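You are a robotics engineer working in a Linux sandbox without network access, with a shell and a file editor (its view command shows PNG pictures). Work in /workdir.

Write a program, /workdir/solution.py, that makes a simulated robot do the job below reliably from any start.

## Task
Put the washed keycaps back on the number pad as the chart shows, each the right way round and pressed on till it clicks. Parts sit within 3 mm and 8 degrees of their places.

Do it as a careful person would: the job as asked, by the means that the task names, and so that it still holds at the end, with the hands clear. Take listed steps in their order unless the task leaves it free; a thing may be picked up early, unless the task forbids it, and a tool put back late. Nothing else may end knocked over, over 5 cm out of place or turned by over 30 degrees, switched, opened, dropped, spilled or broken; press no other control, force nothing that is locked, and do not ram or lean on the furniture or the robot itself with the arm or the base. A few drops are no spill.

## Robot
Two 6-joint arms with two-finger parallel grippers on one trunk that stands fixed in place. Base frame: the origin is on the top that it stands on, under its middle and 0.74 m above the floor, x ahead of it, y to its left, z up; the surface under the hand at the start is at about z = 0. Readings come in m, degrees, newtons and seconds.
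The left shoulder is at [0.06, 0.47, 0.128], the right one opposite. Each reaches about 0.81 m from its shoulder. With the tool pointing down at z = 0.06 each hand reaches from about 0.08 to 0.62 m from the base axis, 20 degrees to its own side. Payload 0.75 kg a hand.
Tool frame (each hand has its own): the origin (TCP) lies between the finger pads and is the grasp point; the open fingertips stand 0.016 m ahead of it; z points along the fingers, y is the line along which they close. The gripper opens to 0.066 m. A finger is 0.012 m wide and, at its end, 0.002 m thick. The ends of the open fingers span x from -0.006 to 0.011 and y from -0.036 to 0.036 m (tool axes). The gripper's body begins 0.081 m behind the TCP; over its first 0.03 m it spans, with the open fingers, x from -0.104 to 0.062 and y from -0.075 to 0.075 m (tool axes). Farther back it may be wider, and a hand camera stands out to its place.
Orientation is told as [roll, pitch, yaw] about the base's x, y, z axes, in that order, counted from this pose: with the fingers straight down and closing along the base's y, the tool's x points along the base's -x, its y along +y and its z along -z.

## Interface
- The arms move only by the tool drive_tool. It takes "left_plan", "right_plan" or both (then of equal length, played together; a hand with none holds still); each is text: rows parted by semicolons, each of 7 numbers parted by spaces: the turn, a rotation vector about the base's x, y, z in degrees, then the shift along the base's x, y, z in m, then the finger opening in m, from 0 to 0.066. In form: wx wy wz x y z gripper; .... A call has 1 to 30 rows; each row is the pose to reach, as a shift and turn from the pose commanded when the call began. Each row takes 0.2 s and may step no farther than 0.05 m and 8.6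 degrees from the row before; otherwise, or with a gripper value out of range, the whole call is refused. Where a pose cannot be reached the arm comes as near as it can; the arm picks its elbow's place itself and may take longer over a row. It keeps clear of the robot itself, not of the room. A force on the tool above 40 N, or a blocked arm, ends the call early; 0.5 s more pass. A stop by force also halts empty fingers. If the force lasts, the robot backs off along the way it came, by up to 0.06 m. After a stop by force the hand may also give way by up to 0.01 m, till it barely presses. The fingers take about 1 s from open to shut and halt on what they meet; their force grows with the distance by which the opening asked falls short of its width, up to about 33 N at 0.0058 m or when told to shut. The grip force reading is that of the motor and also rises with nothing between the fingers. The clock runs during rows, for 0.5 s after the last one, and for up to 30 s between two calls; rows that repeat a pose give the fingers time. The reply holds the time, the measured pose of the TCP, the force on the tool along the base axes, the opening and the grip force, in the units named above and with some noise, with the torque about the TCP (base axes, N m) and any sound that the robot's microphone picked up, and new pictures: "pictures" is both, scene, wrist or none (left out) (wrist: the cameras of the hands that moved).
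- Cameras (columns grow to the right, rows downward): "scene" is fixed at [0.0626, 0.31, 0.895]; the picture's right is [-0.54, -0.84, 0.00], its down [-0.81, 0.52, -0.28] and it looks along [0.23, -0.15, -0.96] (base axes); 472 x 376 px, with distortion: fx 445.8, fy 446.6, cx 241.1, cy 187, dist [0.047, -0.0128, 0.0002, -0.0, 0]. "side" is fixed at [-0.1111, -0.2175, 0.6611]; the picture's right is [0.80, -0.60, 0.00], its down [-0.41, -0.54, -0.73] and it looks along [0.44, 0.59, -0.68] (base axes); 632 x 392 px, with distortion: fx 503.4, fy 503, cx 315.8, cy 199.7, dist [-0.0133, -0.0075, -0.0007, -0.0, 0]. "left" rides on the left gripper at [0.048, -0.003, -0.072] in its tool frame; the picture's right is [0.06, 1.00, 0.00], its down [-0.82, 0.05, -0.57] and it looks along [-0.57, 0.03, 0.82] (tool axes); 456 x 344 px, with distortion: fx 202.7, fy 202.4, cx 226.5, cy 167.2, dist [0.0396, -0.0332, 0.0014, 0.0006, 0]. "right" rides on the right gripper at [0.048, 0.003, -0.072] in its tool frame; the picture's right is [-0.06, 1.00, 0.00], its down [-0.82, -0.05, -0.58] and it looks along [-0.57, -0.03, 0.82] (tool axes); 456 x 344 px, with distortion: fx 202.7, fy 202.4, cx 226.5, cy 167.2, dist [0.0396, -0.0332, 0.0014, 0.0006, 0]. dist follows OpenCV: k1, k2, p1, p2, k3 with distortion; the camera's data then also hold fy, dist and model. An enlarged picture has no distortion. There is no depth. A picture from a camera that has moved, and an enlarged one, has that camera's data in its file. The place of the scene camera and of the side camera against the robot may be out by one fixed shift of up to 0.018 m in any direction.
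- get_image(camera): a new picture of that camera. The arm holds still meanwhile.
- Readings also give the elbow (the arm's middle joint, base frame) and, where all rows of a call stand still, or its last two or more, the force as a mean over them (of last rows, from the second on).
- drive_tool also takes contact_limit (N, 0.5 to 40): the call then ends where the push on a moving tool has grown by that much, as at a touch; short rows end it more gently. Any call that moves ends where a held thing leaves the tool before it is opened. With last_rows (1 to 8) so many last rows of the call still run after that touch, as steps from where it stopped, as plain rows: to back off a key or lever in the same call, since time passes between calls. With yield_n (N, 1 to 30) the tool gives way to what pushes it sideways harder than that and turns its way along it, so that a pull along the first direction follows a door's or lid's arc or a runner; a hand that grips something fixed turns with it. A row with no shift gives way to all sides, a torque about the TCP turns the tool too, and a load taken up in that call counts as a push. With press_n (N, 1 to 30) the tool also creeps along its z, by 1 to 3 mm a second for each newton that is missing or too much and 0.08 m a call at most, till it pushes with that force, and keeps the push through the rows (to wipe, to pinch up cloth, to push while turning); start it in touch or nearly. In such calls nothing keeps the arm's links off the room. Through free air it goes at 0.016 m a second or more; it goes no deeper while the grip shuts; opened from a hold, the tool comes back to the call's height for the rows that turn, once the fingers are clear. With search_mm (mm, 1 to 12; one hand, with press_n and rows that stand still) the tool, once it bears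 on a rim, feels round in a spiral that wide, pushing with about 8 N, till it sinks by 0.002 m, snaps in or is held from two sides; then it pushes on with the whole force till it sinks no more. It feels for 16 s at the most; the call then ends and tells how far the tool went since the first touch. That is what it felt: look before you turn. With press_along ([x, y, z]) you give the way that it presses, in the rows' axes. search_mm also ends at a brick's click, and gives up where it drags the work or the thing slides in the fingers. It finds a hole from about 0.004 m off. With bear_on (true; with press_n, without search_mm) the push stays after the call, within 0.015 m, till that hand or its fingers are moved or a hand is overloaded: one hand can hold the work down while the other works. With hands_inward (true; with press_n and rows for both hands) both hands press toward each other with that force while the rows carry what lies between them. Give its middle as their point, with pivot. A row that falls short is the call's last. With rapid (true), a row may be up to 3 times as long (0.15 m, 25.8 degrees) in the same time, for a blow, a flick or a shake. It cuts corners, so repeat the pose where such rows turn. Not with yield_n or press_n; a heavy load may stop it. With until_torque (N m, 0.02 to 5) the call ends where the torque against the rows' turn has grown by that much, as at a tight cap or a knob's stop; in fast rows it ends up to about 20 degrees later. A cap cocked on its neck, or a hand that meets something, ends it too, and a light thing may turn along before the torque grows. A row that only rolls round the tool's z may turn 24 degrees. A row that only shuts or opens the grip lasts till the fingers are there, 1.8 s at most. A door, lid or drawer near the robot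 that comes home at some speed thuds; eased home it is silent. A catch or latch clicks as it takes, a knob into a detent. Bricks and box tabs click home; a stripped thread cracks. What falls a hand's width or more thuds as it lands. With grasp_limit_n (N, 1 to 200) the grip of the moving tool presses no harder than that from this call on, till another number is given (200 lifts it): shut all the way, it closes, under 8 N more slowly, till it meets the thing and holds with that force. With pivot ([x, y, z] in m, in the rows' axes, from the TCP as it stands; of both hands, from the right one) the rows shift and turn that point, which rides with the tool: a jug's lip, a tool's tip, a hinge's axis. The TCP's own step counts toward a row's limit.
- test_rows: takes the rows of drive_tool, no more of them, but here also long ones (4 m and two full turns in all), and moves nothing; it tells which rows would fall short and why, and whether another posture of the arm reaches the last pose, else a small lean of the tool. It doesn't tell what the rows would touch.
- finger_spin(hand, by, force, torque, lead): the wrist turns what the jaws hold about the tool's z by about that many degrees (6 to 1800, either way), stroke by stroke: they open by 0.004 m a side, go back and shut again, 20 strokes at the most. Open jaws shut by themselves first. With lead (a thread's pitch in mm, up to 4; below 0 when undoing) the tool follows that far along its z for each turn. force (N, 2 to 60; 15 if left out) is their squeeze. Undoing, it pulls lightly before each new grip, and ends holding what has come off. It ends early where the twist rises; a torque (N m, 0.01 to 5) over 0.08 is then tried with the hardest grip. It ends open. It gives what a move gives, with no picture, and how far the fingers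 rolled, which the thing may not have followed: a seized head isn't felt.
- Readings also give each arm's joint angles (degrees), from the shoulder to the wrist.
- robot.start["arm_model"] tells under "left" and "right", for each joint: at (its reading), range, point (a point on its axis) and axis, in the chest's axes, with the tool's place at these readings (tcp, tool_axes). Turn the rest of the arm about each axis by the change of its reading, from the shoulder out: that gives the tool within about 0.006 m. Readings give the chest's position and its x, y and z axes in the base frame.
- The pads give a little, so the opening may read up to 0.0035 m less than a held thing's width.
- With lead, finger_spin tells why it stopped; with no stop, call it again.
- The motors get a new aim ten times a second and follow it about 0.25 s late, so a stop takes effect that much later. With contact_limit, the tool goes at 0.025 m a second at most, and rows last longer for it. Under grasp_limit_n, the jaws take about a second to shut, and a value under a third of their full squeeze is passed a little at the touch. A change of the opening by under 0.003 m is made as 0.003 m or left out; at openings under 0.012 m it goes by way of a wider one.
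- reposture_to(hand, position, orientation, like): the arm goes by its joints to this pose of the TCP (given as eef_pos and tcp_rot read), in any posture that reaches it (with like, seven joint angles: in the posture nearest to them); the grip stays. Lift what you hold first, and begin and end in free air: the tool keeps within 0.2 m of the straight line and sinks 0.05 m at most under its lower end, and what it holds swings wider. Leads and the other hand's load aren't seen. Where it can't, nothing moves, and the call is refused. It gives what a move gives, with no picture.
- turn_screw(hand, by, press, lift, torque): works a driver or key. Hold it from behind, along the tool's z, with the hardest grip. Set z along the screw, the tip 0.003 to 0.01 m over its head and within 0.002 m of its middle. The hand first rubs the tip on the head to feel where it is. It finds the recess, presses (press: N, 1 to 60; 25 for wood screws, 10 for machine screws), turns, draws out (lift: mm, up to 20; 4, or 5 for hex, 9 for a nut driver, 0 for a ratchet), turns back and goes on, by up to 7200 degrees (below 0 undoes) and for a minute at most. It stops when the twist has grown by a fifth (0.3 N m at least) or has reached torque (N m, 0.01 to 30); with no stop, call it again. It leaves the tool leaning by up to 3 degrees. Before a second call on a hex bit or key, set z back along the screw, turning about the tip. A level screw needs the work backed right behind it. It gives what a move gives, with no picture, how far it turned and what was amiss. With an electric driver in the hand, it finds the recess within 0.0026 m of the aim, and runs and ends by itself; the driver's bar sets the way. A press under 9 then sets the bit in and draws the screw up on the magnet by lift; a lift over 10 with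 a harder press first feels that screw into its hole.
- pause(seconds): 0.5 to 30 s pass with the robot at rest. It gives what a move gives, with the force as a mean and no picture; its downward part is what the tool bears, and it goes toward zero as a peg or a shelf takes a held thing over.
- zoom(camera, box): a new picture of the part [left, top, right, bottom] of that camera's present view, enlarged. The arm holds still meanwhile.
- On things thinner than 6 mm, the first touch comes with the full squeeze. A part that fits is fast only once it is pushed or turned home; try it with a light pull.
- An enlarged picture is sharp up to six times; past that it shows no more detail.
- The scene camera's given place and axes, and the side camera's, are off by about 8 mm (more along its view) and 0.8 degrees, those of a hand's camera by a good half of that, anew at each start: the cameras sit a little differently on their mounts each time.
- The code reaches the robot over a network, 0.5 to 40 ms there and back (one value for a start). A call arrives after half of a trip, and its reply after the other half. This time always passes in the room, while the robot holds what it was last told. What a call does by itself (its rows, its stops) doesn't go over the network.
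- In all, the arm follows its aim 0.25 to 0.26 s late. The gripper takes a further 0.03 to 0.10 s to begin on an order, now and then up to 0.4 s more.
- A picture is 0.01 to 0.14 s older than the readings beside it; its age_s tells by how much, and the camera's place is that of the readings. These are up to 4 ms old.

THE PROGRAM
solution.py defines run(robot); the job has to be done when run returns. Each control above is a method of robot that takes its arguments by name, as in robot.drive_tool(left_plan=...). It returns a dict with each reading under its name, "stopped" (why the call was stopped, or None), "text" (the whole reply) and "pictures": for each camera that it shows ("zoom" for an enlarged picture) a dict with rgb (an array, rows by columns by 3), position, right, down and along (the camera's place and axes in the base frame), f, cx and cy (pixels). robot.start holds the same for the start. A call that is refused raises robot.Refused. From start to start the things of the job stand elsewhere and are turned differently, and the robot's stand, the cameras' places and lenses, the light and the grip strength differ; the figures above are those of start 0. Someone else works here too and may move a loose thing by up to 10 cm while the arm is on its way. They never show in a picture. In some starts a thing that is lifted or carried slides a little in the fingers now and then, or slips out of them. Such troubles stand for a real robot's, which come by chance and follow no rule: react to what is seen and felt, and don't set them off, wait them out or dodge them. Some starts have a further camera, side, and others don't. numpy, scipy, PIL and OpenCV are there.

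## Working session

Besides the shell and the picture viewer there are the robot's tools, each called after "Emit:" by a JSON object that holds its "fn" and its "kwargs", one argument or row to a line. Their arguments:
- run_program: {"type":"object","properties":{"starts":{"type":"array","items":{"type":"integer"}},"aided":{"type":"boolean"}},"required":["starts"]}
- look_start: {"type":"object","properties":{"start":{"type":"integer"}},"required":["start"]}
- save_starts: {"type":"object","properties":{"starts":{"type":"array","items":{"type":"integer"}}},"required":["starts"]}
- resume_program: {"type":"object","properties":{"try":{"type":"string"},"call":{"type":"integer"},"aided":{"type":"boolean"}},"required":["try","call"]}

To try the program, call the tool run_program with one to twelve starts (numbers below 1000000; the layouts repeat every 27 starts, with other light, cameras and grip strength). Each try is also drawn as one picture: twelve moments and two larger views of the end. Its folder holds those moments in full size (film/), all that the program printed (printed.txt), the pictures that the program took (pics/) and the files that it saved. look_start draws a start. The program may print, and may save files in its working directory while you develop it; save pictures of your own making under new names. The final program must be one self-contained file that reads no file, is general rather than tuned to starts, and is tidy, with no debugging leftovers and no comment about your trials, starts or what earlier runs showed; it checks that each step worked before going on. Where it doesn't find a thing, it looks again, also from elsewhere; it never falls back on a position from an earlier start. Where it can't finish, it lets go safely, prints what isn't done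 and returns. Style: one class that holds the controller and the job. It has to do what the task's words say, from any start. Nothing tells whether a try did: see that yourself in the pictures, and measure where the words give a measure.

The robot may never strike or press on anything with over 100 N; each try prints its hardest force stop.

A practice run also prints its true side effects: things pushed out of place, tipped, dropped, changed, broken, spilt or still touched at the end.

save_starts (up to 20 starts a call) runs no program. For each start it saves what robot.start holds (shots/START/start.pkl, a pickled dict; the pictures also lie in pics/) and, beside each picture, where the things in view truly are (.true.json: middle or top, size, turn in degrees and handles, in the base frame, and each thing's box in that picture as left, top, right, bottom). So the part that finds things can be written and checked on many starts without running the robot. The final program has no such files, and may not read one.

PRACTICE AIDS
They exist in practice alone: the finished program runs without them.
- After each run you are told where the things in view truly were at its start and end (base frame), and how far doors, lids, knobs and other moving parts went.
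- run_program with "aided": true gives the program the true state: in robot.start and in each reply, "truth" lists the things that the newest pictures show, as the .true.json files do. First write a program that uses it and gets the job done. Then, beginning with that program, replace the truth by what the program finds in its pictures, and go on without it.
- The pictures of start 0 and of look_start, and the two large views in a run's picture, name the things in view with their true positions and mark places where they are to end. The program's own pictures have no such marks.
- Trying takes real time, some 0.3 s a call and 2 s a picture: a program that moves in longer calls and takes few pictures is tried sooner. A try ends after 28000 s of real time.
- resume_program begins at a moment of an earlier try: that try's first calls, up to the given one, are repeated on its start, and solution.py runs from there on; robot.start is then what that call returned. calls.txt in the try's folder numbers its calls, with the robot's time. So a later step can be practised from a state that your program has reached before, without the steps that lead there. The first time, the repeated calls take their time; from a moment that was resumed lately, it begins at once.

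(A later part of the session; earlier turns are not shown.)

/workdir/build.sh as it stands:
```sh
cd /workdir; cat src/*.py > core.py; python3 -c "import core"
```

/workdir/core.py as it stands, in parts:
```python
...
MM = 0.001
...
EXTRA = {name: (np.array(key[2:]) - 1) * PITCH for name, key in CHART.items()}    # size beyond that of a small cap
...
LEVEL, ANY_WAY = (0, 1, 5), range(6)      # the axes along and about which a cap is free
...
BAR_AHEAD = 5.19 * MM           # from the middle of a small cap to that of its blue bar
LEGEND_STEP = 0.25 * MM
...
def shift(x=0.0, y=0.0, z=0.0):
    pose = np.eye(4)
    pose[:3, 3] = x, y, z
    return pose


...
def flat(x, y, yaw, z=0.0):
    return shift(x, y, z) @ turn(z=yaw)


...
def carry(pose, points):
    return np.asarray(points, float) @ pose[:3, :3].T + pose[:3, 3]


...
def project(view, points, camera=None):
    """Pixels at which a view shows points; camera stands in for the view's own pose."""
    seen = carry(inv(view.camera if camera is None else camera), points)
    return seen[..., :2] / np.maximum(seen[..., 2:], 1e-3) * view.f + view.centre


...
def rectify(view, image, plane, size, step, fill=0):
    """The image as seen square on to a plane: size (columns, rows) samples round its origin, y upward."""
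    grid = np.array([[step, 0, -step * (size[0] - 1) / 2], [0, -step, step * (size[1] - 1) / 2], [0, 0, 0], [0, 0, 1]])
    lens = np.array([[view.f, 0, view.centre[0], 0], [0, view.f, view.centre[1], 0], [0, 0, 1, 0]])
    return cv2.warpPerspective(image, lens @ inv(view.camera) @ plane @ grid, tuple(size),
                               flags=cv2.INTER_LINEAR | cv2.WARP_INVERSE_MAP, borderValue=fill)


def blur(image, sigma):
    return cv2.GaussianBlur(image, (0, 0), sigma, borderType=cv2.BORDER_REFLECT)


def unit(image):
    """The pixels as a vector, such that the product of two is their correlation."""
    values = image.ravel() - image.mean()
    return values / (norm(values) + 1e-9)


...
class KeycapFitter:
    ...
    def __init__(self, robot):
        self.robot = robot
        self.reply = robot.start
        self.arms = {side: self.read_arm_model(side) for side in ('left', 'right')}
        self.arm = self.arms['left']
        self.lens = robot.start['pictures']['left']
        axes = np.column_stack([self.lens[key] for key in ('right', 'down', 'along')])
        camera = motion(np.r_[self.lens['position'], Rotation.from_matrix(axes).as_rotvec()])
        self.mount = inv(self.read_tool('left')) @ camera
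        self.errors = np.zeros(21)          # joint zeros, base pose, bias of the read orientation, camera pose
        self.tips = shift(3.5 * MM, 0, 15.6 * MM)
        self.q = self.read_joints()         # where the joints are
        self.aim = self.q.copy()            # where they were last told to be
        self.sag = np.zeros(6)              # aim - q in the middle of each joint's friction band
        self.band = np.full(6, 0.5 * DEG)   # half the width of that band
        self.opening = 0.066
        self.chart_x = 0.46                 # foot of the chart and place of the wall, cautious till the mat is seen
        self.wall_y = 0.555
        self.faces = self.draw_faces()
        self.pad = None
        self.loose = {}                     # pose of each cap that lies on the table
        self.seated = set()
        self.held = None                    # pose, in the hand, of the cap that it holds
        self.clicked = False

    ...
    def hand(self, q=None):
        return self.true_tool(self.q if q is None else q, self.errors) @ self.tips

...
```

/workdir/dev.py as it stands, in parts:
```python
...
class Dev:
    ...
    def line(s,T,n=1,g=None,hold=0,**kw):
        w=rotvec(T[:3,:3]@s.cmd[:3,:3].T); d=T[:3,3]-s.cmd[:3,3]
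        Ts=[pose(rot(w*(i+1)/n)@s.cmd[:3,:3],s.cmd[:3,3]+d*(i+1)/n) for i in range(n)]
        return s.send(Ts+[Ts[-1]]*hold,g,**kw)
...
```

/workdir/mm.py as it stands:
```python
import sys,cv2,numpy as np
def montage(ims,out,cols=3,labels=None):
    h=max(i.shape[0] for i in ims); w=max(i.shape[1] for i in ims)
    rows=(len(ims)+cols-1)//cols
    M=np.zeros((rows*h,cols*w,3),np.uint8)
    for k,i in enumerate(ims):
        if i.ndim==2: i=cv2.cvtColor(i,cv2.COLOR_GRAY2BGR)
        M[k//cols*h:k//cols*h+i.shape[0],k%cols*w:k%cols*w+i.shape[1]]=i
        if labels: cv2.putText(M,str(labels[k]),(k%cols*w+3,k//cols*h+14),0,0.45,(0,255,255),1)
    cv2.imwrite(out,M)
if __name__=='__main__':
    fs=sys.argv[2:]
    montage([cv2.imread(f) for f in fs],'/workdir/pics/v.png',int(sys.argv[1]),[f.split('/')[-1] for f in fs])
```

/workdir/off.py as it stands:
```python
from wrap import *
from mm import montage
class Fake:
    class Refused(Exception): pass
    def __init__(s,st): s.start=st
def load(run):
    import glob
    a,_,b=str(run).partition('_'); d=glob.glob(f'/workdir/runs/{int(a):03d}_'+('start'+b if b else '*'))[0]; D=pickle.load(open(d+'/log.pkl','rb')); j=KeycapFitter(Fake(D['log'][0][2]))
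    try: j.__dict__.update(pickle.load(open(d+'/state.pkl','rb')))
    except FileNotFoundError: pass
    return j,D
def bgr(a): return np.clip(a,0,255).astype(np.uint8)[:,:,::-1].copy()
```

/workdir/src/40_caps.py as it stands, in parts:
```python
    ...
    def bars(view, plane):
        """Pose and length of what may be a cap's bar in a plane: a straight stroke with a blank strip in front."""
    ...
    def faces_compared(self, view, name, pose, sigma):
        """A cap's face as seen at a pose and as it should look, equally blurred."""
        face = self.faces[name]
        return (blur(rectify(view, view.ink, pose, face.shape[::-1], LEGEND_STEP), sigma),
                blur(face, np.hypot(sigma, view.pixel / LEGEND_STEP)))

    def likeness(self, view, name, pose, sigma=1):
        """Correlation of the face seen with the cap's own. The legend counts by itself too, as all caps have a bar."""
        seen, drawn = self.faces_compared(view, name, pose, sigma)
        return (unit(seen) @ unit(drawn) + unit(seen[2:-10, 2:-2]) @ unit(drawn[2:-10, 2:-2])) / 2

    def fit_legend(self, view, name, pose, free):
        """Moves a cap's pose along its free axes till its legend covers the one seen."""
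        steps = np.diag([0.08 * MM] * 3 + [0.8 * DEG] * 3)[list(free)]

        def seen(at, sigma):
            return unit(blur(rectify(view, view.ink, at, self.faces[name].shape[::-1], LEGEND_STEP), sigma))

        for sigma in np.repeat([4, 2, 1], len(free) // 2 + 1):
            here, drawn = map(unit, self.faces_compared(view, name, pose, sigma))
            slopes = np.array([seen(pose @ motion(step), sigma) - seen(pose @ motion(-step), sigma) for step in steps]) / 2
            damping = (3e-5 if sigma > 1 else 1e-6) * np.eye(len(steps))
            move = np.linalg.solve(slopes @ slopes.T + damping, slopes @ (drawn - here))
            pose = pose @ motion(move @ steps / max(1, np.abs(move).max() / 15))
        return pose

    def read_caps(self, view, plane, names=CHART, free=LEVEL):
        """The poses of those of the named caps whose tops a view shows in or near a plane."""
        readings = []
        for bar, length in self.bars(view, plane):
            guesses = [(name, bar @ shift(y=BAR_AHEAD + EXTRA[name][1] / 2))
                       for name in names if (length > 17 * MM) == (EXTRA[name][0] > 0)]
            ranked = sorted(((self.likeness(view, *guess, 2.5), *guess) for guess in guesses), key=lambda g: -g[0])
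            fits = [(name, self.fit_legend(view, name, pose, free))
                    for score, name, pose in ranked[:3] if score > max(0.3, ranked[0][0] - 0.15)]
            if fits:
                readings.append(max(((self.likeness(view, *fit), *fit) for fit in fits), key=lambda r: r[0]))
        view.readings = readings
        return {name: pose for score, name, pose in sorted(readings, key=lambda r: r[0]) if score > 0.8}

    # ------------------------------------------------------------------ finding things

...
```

View /workdir/pics/v.png

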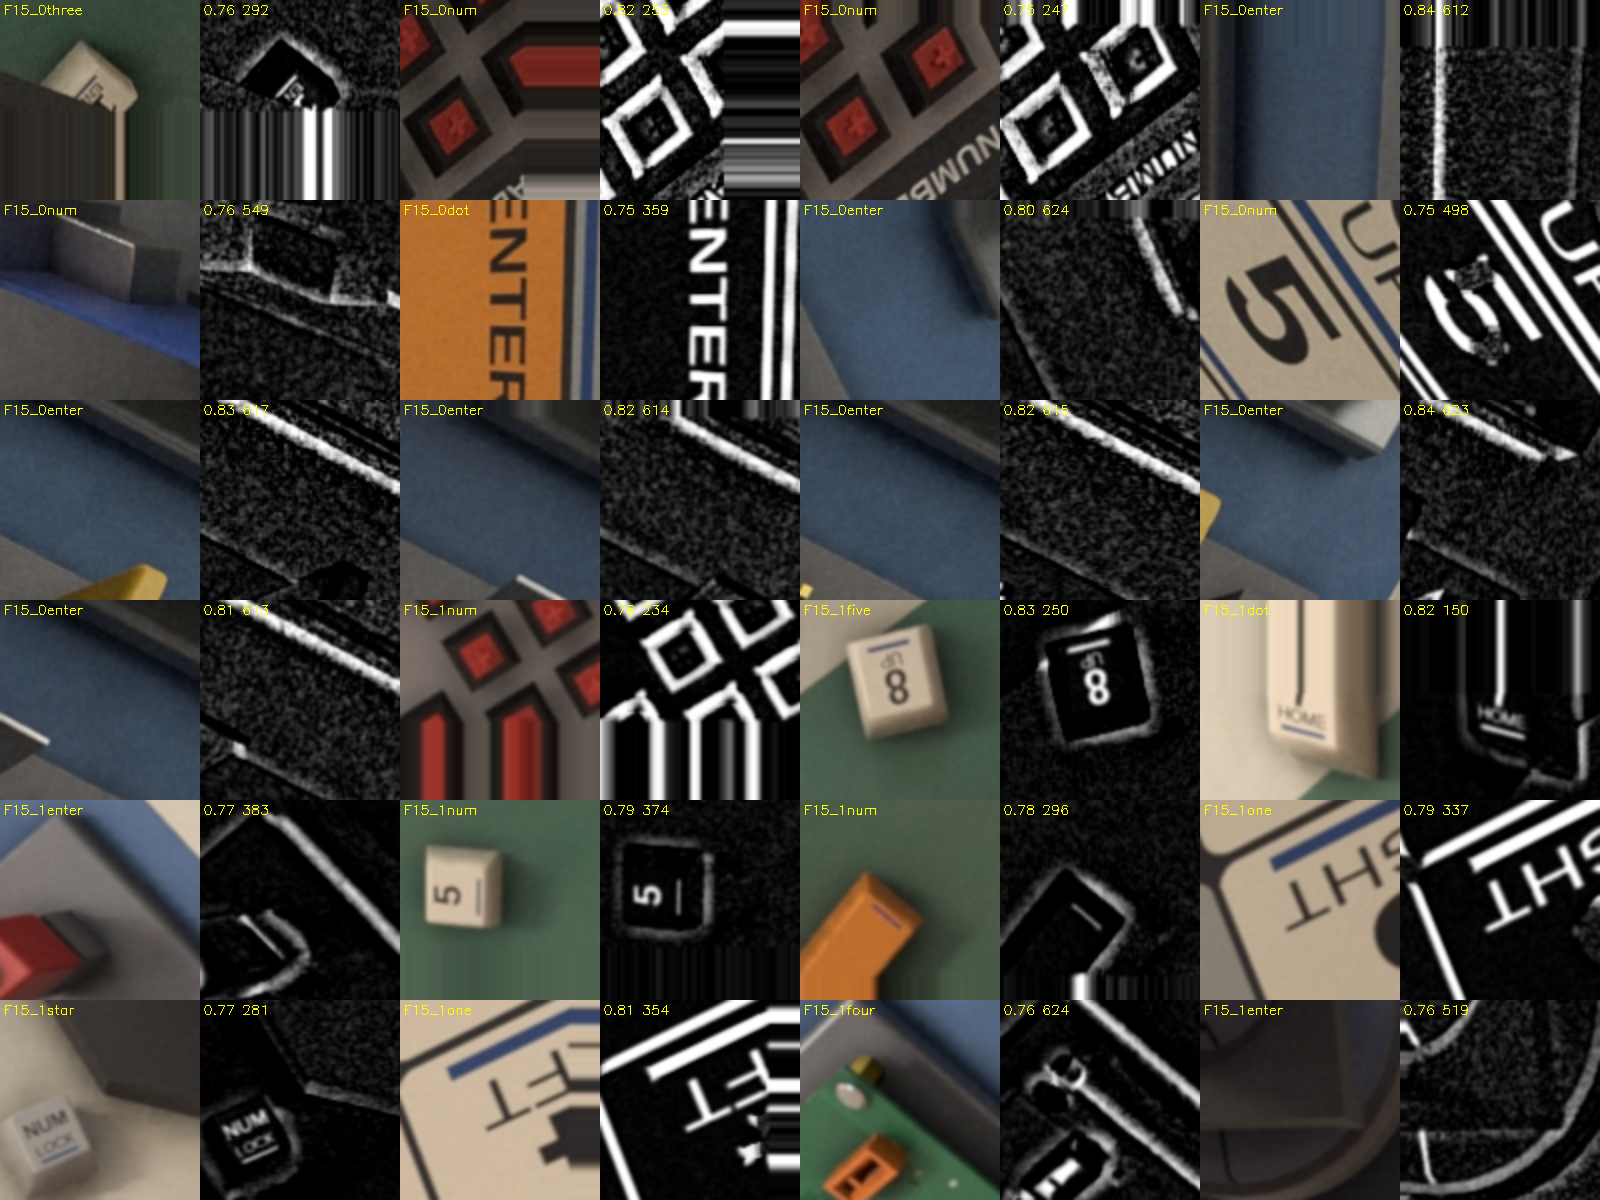

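```bash
cd /workdir && python3 - <<'EOF'
s=open('src/40_caps.py').read()
a=s.index('    def likeness'); b=s.index("    def fit_legend")
s=s[:a]+'''    def likeness(self, view, name, pose, sigma=1.2):
        """Correlation of the face seen with the cap's own: the worst of the whole, the legend and the bar."""
        seen, drawn = self.faces_compared(view, name, pose, sigma)
        return min(unit(seen[part, 1:-1]) @ unit(drawn[part, 1:-1]) for part in (np.s_[1:], np.s_[2:-10], np.s_[-12:]))

    def plain_face(self, view, name, pose):
        """Whether a face lies wholly in the picture and has one colour wherever the cap has no print."""
        face = self.faces[name]
        colours = rectify(view, view.rgb, pose, face.shape[::-1], LEGEND_STEP)[blur(face, 2) < 0.03]
        dark, middle, light = np.percentile(colours, [3, 50, 97], axis=0)
        orange = middle[0] > 2 * middle[2]
        return dark[0] > 0.6 * light[0] and orange == (name == 'enter')

'''+s[b:]
a=s.index('        readings = []'); b=s.index("    # ------------------------------------------------------------------ finding")
s=s[:a]+'''        readings, caps = [], {}
        for bar, length in self.bars(view, plane):
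            guesses = {name: bar @ shift(y=BAR_AHEAD + EXTRA[name][1] / 2)
                       for name in names if (length > 17 * MM) == (EXTRA[name][0] > 0)}
            scores = {name: self.likeness(view, name, guess, 3) for name, guess in guesses.items()}
            for name in sorted(scores, key=scores.get)[-4:]:
                if scores[name] > (0.5 if free is LEVEL else 0.2):
                    pose = self.fit_legend(view, name, guesses[name], free)
                    readings.append((self.likeness(view, name, pose), name, pose))
        view.readings = []
        for score, name, pose in sorted(readings, key=lambda reading: -reading[0]):
            alone = all(norm(pose[:3, 3] - other[:3, 3]) > 12 * MM for other in caps.values())
            if score > THR and alone and name not in caps and self.plain_face(view, name, pose):
                caps[name] = pose
                view.readings.append((score, name, pose))
        return caps

'''+s[b:]
open('src/40_caps.py','w').write(s)
EOF
echo "THR=0.7" >> src/01_const.py; sh build.sh; python3 ev1.py 15_0 15_1 15_2 15_3
```

```text
15_0 0.16 s/tile; bars 1140 weak {'minus': 0.89, 'two': 0.92}
15_1 0.1 s/tile; bars 1064 weak {}
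15_2 0.11 s/tile; bars 1066 weak {}
15_3 0.13 s/tile; bars 1182 weak {'two': 0.92}
[148 147   0] lowest true [(0.84, 'minus'), (0.88, 'dot'), (0.88, 'minus'), (0.89, 'minus'), (0.9, 'enter'), (0.91, 'two'), (0.91, 'two'), (0.92, 'dot'), (0.92, 'minus'), (0.92, 'nine'), (0.92, 'nine'), (0.92, 'seven'), (0.92, 'two'), (0.92, 'two'), (0.92, 'two'), (0.92, 'two'), (0.93, 'dot'), (0.93, 'enter'), (0.93, 'enter'), (0.93, 'nine'), (0.93, 'num'), (0.93, 'seven'), (0.94, 'dot'), (0.94, 'dot'), (0.94, 'enter')] highest false [(0.72, 'num')]
```

View /workdir/pics/v.png

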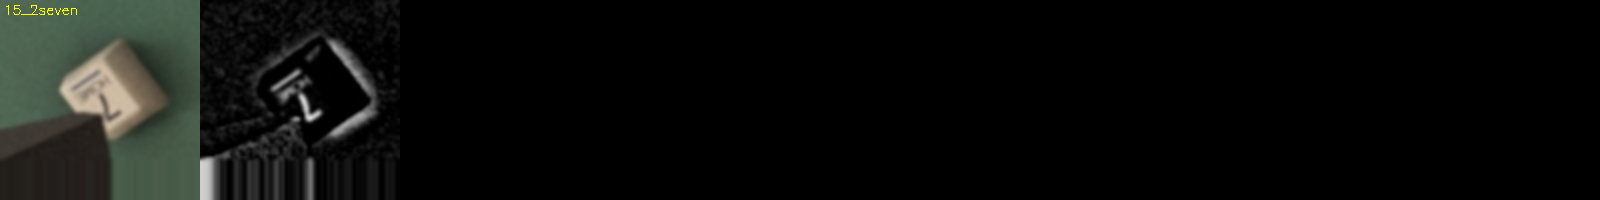

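```bash
cd /workdir && sed -i '/^THR/d' src/01_const.py && sed -i 's/score > THR/score > 0.78/' src/40_caps.py && sh build.sh && python3 - <<'EOF'
from off import *
ims=[]
for k in(-2,-1):
 for run in range(4):
    j,D=load(f'15_{run}'); v=D['V'][k]; im=bgr(v.rgb*1.6); H=j.hand(v.q)
    for s in(-1,1):
        P=np.array([[5,0,0],[-5,0,0],[-5,1.45,0],[5,1.45,0]])*MM+[0,v.width/2-.15*MM,0]; P[:,1]*=s
        cv2.polylines(im,[(project(v,carry(H,P))*16).astype(np.int32)],True,(0,255,255),1,cv2.LINE_AA,4)
    ims.append(im)
montage(ims,'pics/v.png',4)
EOF
```

```text
(no output)
```

View /workdir/pics/v.png

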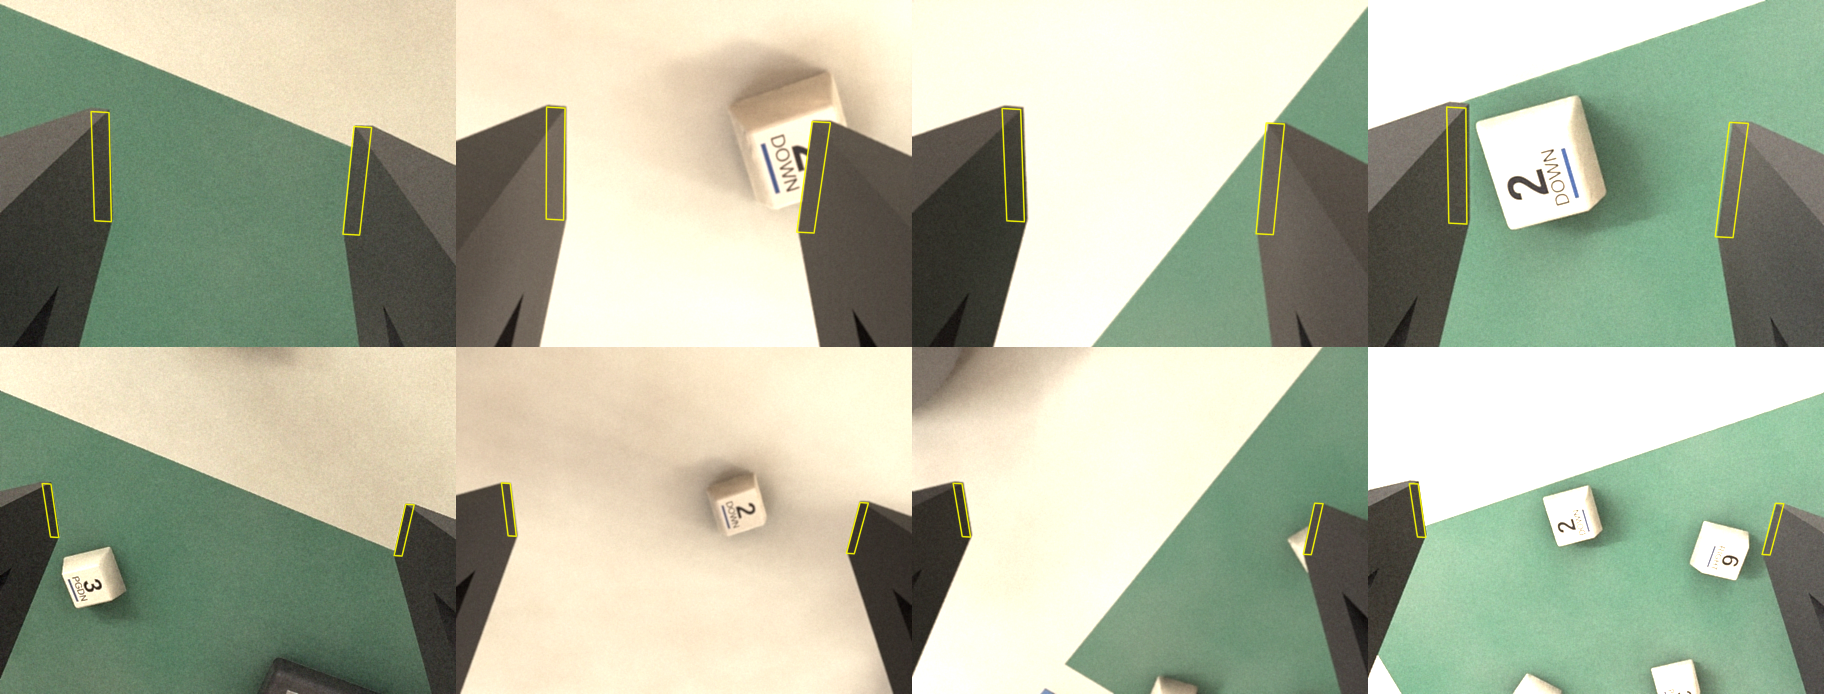

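```bash
cd /workdir && python3 - <<'EOF'
from off import *
ims=[]
for run in (0,3):
    j,D=load(f'15_{run}'); V=D['V'][:-2]; P=flat(.25,.22,-np.pi/2); size=(1000,800); st=.85*MM
    acc=np.zeros((800,1000,3),np.float32); best=np.zeros((800,1000),np.float32)
    y,x=np.mgrid[:347,:456]; w=(1-np.maximum(abs(x-228)/229,abs(y-173)/175)).astype(np.float32)
    for v in V:
        W=rectify(v,w[:v.rgb.shape[0],:v.rgb.shape[1]],P,size,st); I=rectify(v,v.rgb,P,size,st); m=W>best; acc[m]=I[m]; best[m]=W[m]
    im=bgr((acc/255)**.7*255)
    px=lambda p:(int(499.5-(p[1]-.22)/st),int(399.5-(p[0]-.25)/st))
    cv2.circle(im,px((.06,.47)),int(.11/st),(0,255,255)); cv2.circle(im,px((.06,.47)),int(.075/st),(0,255,255)); cv2.circle(im,px((0,0)),int(.048/st),(0,255,255))
    cv2.line(im,px((.46,-.2)),px((.46,.65)),(0,255,255)); cv2.line(im,px((-.1,.555)),px((.6,.555)),(0,255,255))
    ims.append(im)
montage(ims,'pics/v.png',2)
EOF
```

```text
(no output)
```

View /workdir/pics/v.png

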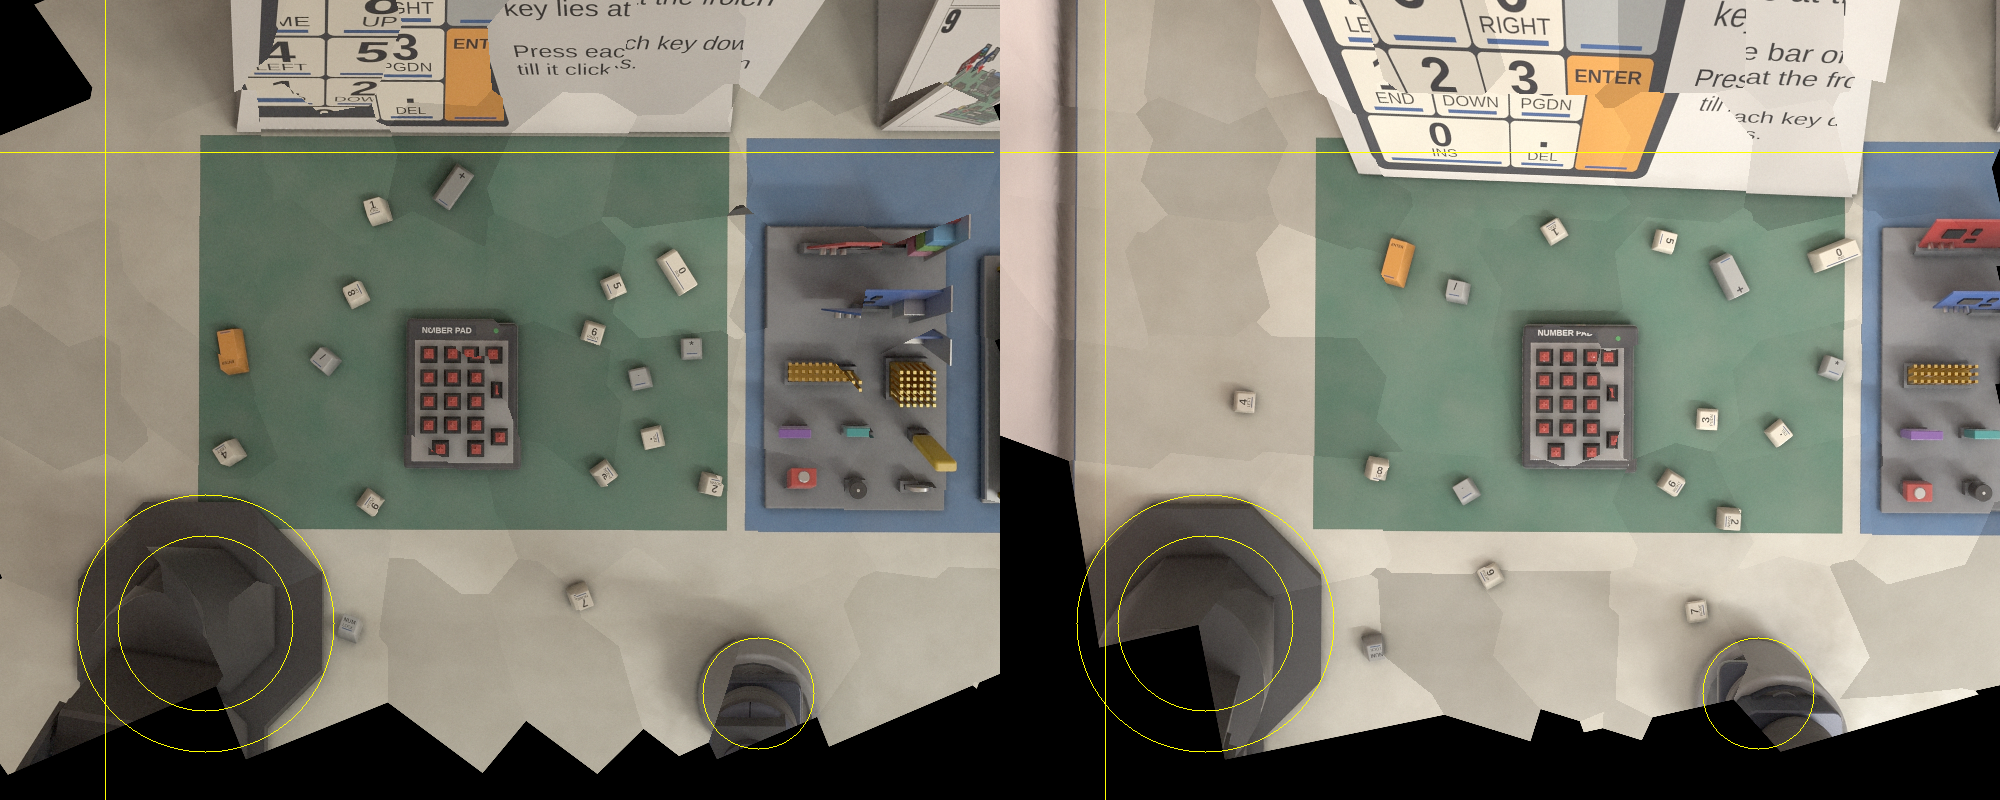

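```bash
cd /workdir && python3 - <<'EOF'
from off import *
import json,glob
ims=[];lab=[];LAY={}
for s in range(27):
    st=pickle.load(open(f'shots/{s}/start.pkl','rb')); T={}
    for f in glob.glob(f'shots/{s}/**/*.true.json',recursive=True):
        d=json.load(open(f)); d=d if isinstance(d,list) else d.get('things',d)
        for t in d: T[t['name'].replace(' keycap','')]=t
    LAY[s]=T
    p=st['pictures']['scene']; C=np.eye(4); C[:3,:3]=np.column_stack([p[k] for k in('right','down','along')]); C[:3,3]=p['position']
    v=SimpleNamespace(camera=C,f=p['f'],centre=np.array([p['cx'],p['cy']])); S=1.8*MM
    im=bgr(rectify(v,p['rgb'],flat(.44,.24,-np.pi/2),(480,190),S)); px=lambda p:(int(239.5-(p[1]-.24)/S),int(94.5-(p[0]-.44)/S))
    cx=max(t['centre'][0] for t in T.values()); cy=max(t['centre'][1] for t in T.values())
    cv2.line(im,px((cx+.02,-.2)),px((cx+.02,.7)),(0,255,255)); cv2.line(im,px((0,max(cy+.05,.555))),px((.7,max(cy+.05,.555))),(0,255,255))
    for t in T.values(): cv2.circle(im,px(t['centre']),2,(0,0,255),-1)
    ims.append(im); lab.append(f"{s} pad {T['number pad']['centre'][0]} cap {cx}")
pickle.dump(LAY,open('layouts.pkl','wb'))
montage(ims,'pics/v.png',4,lab)
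EOF
```

```text
(no output)
```

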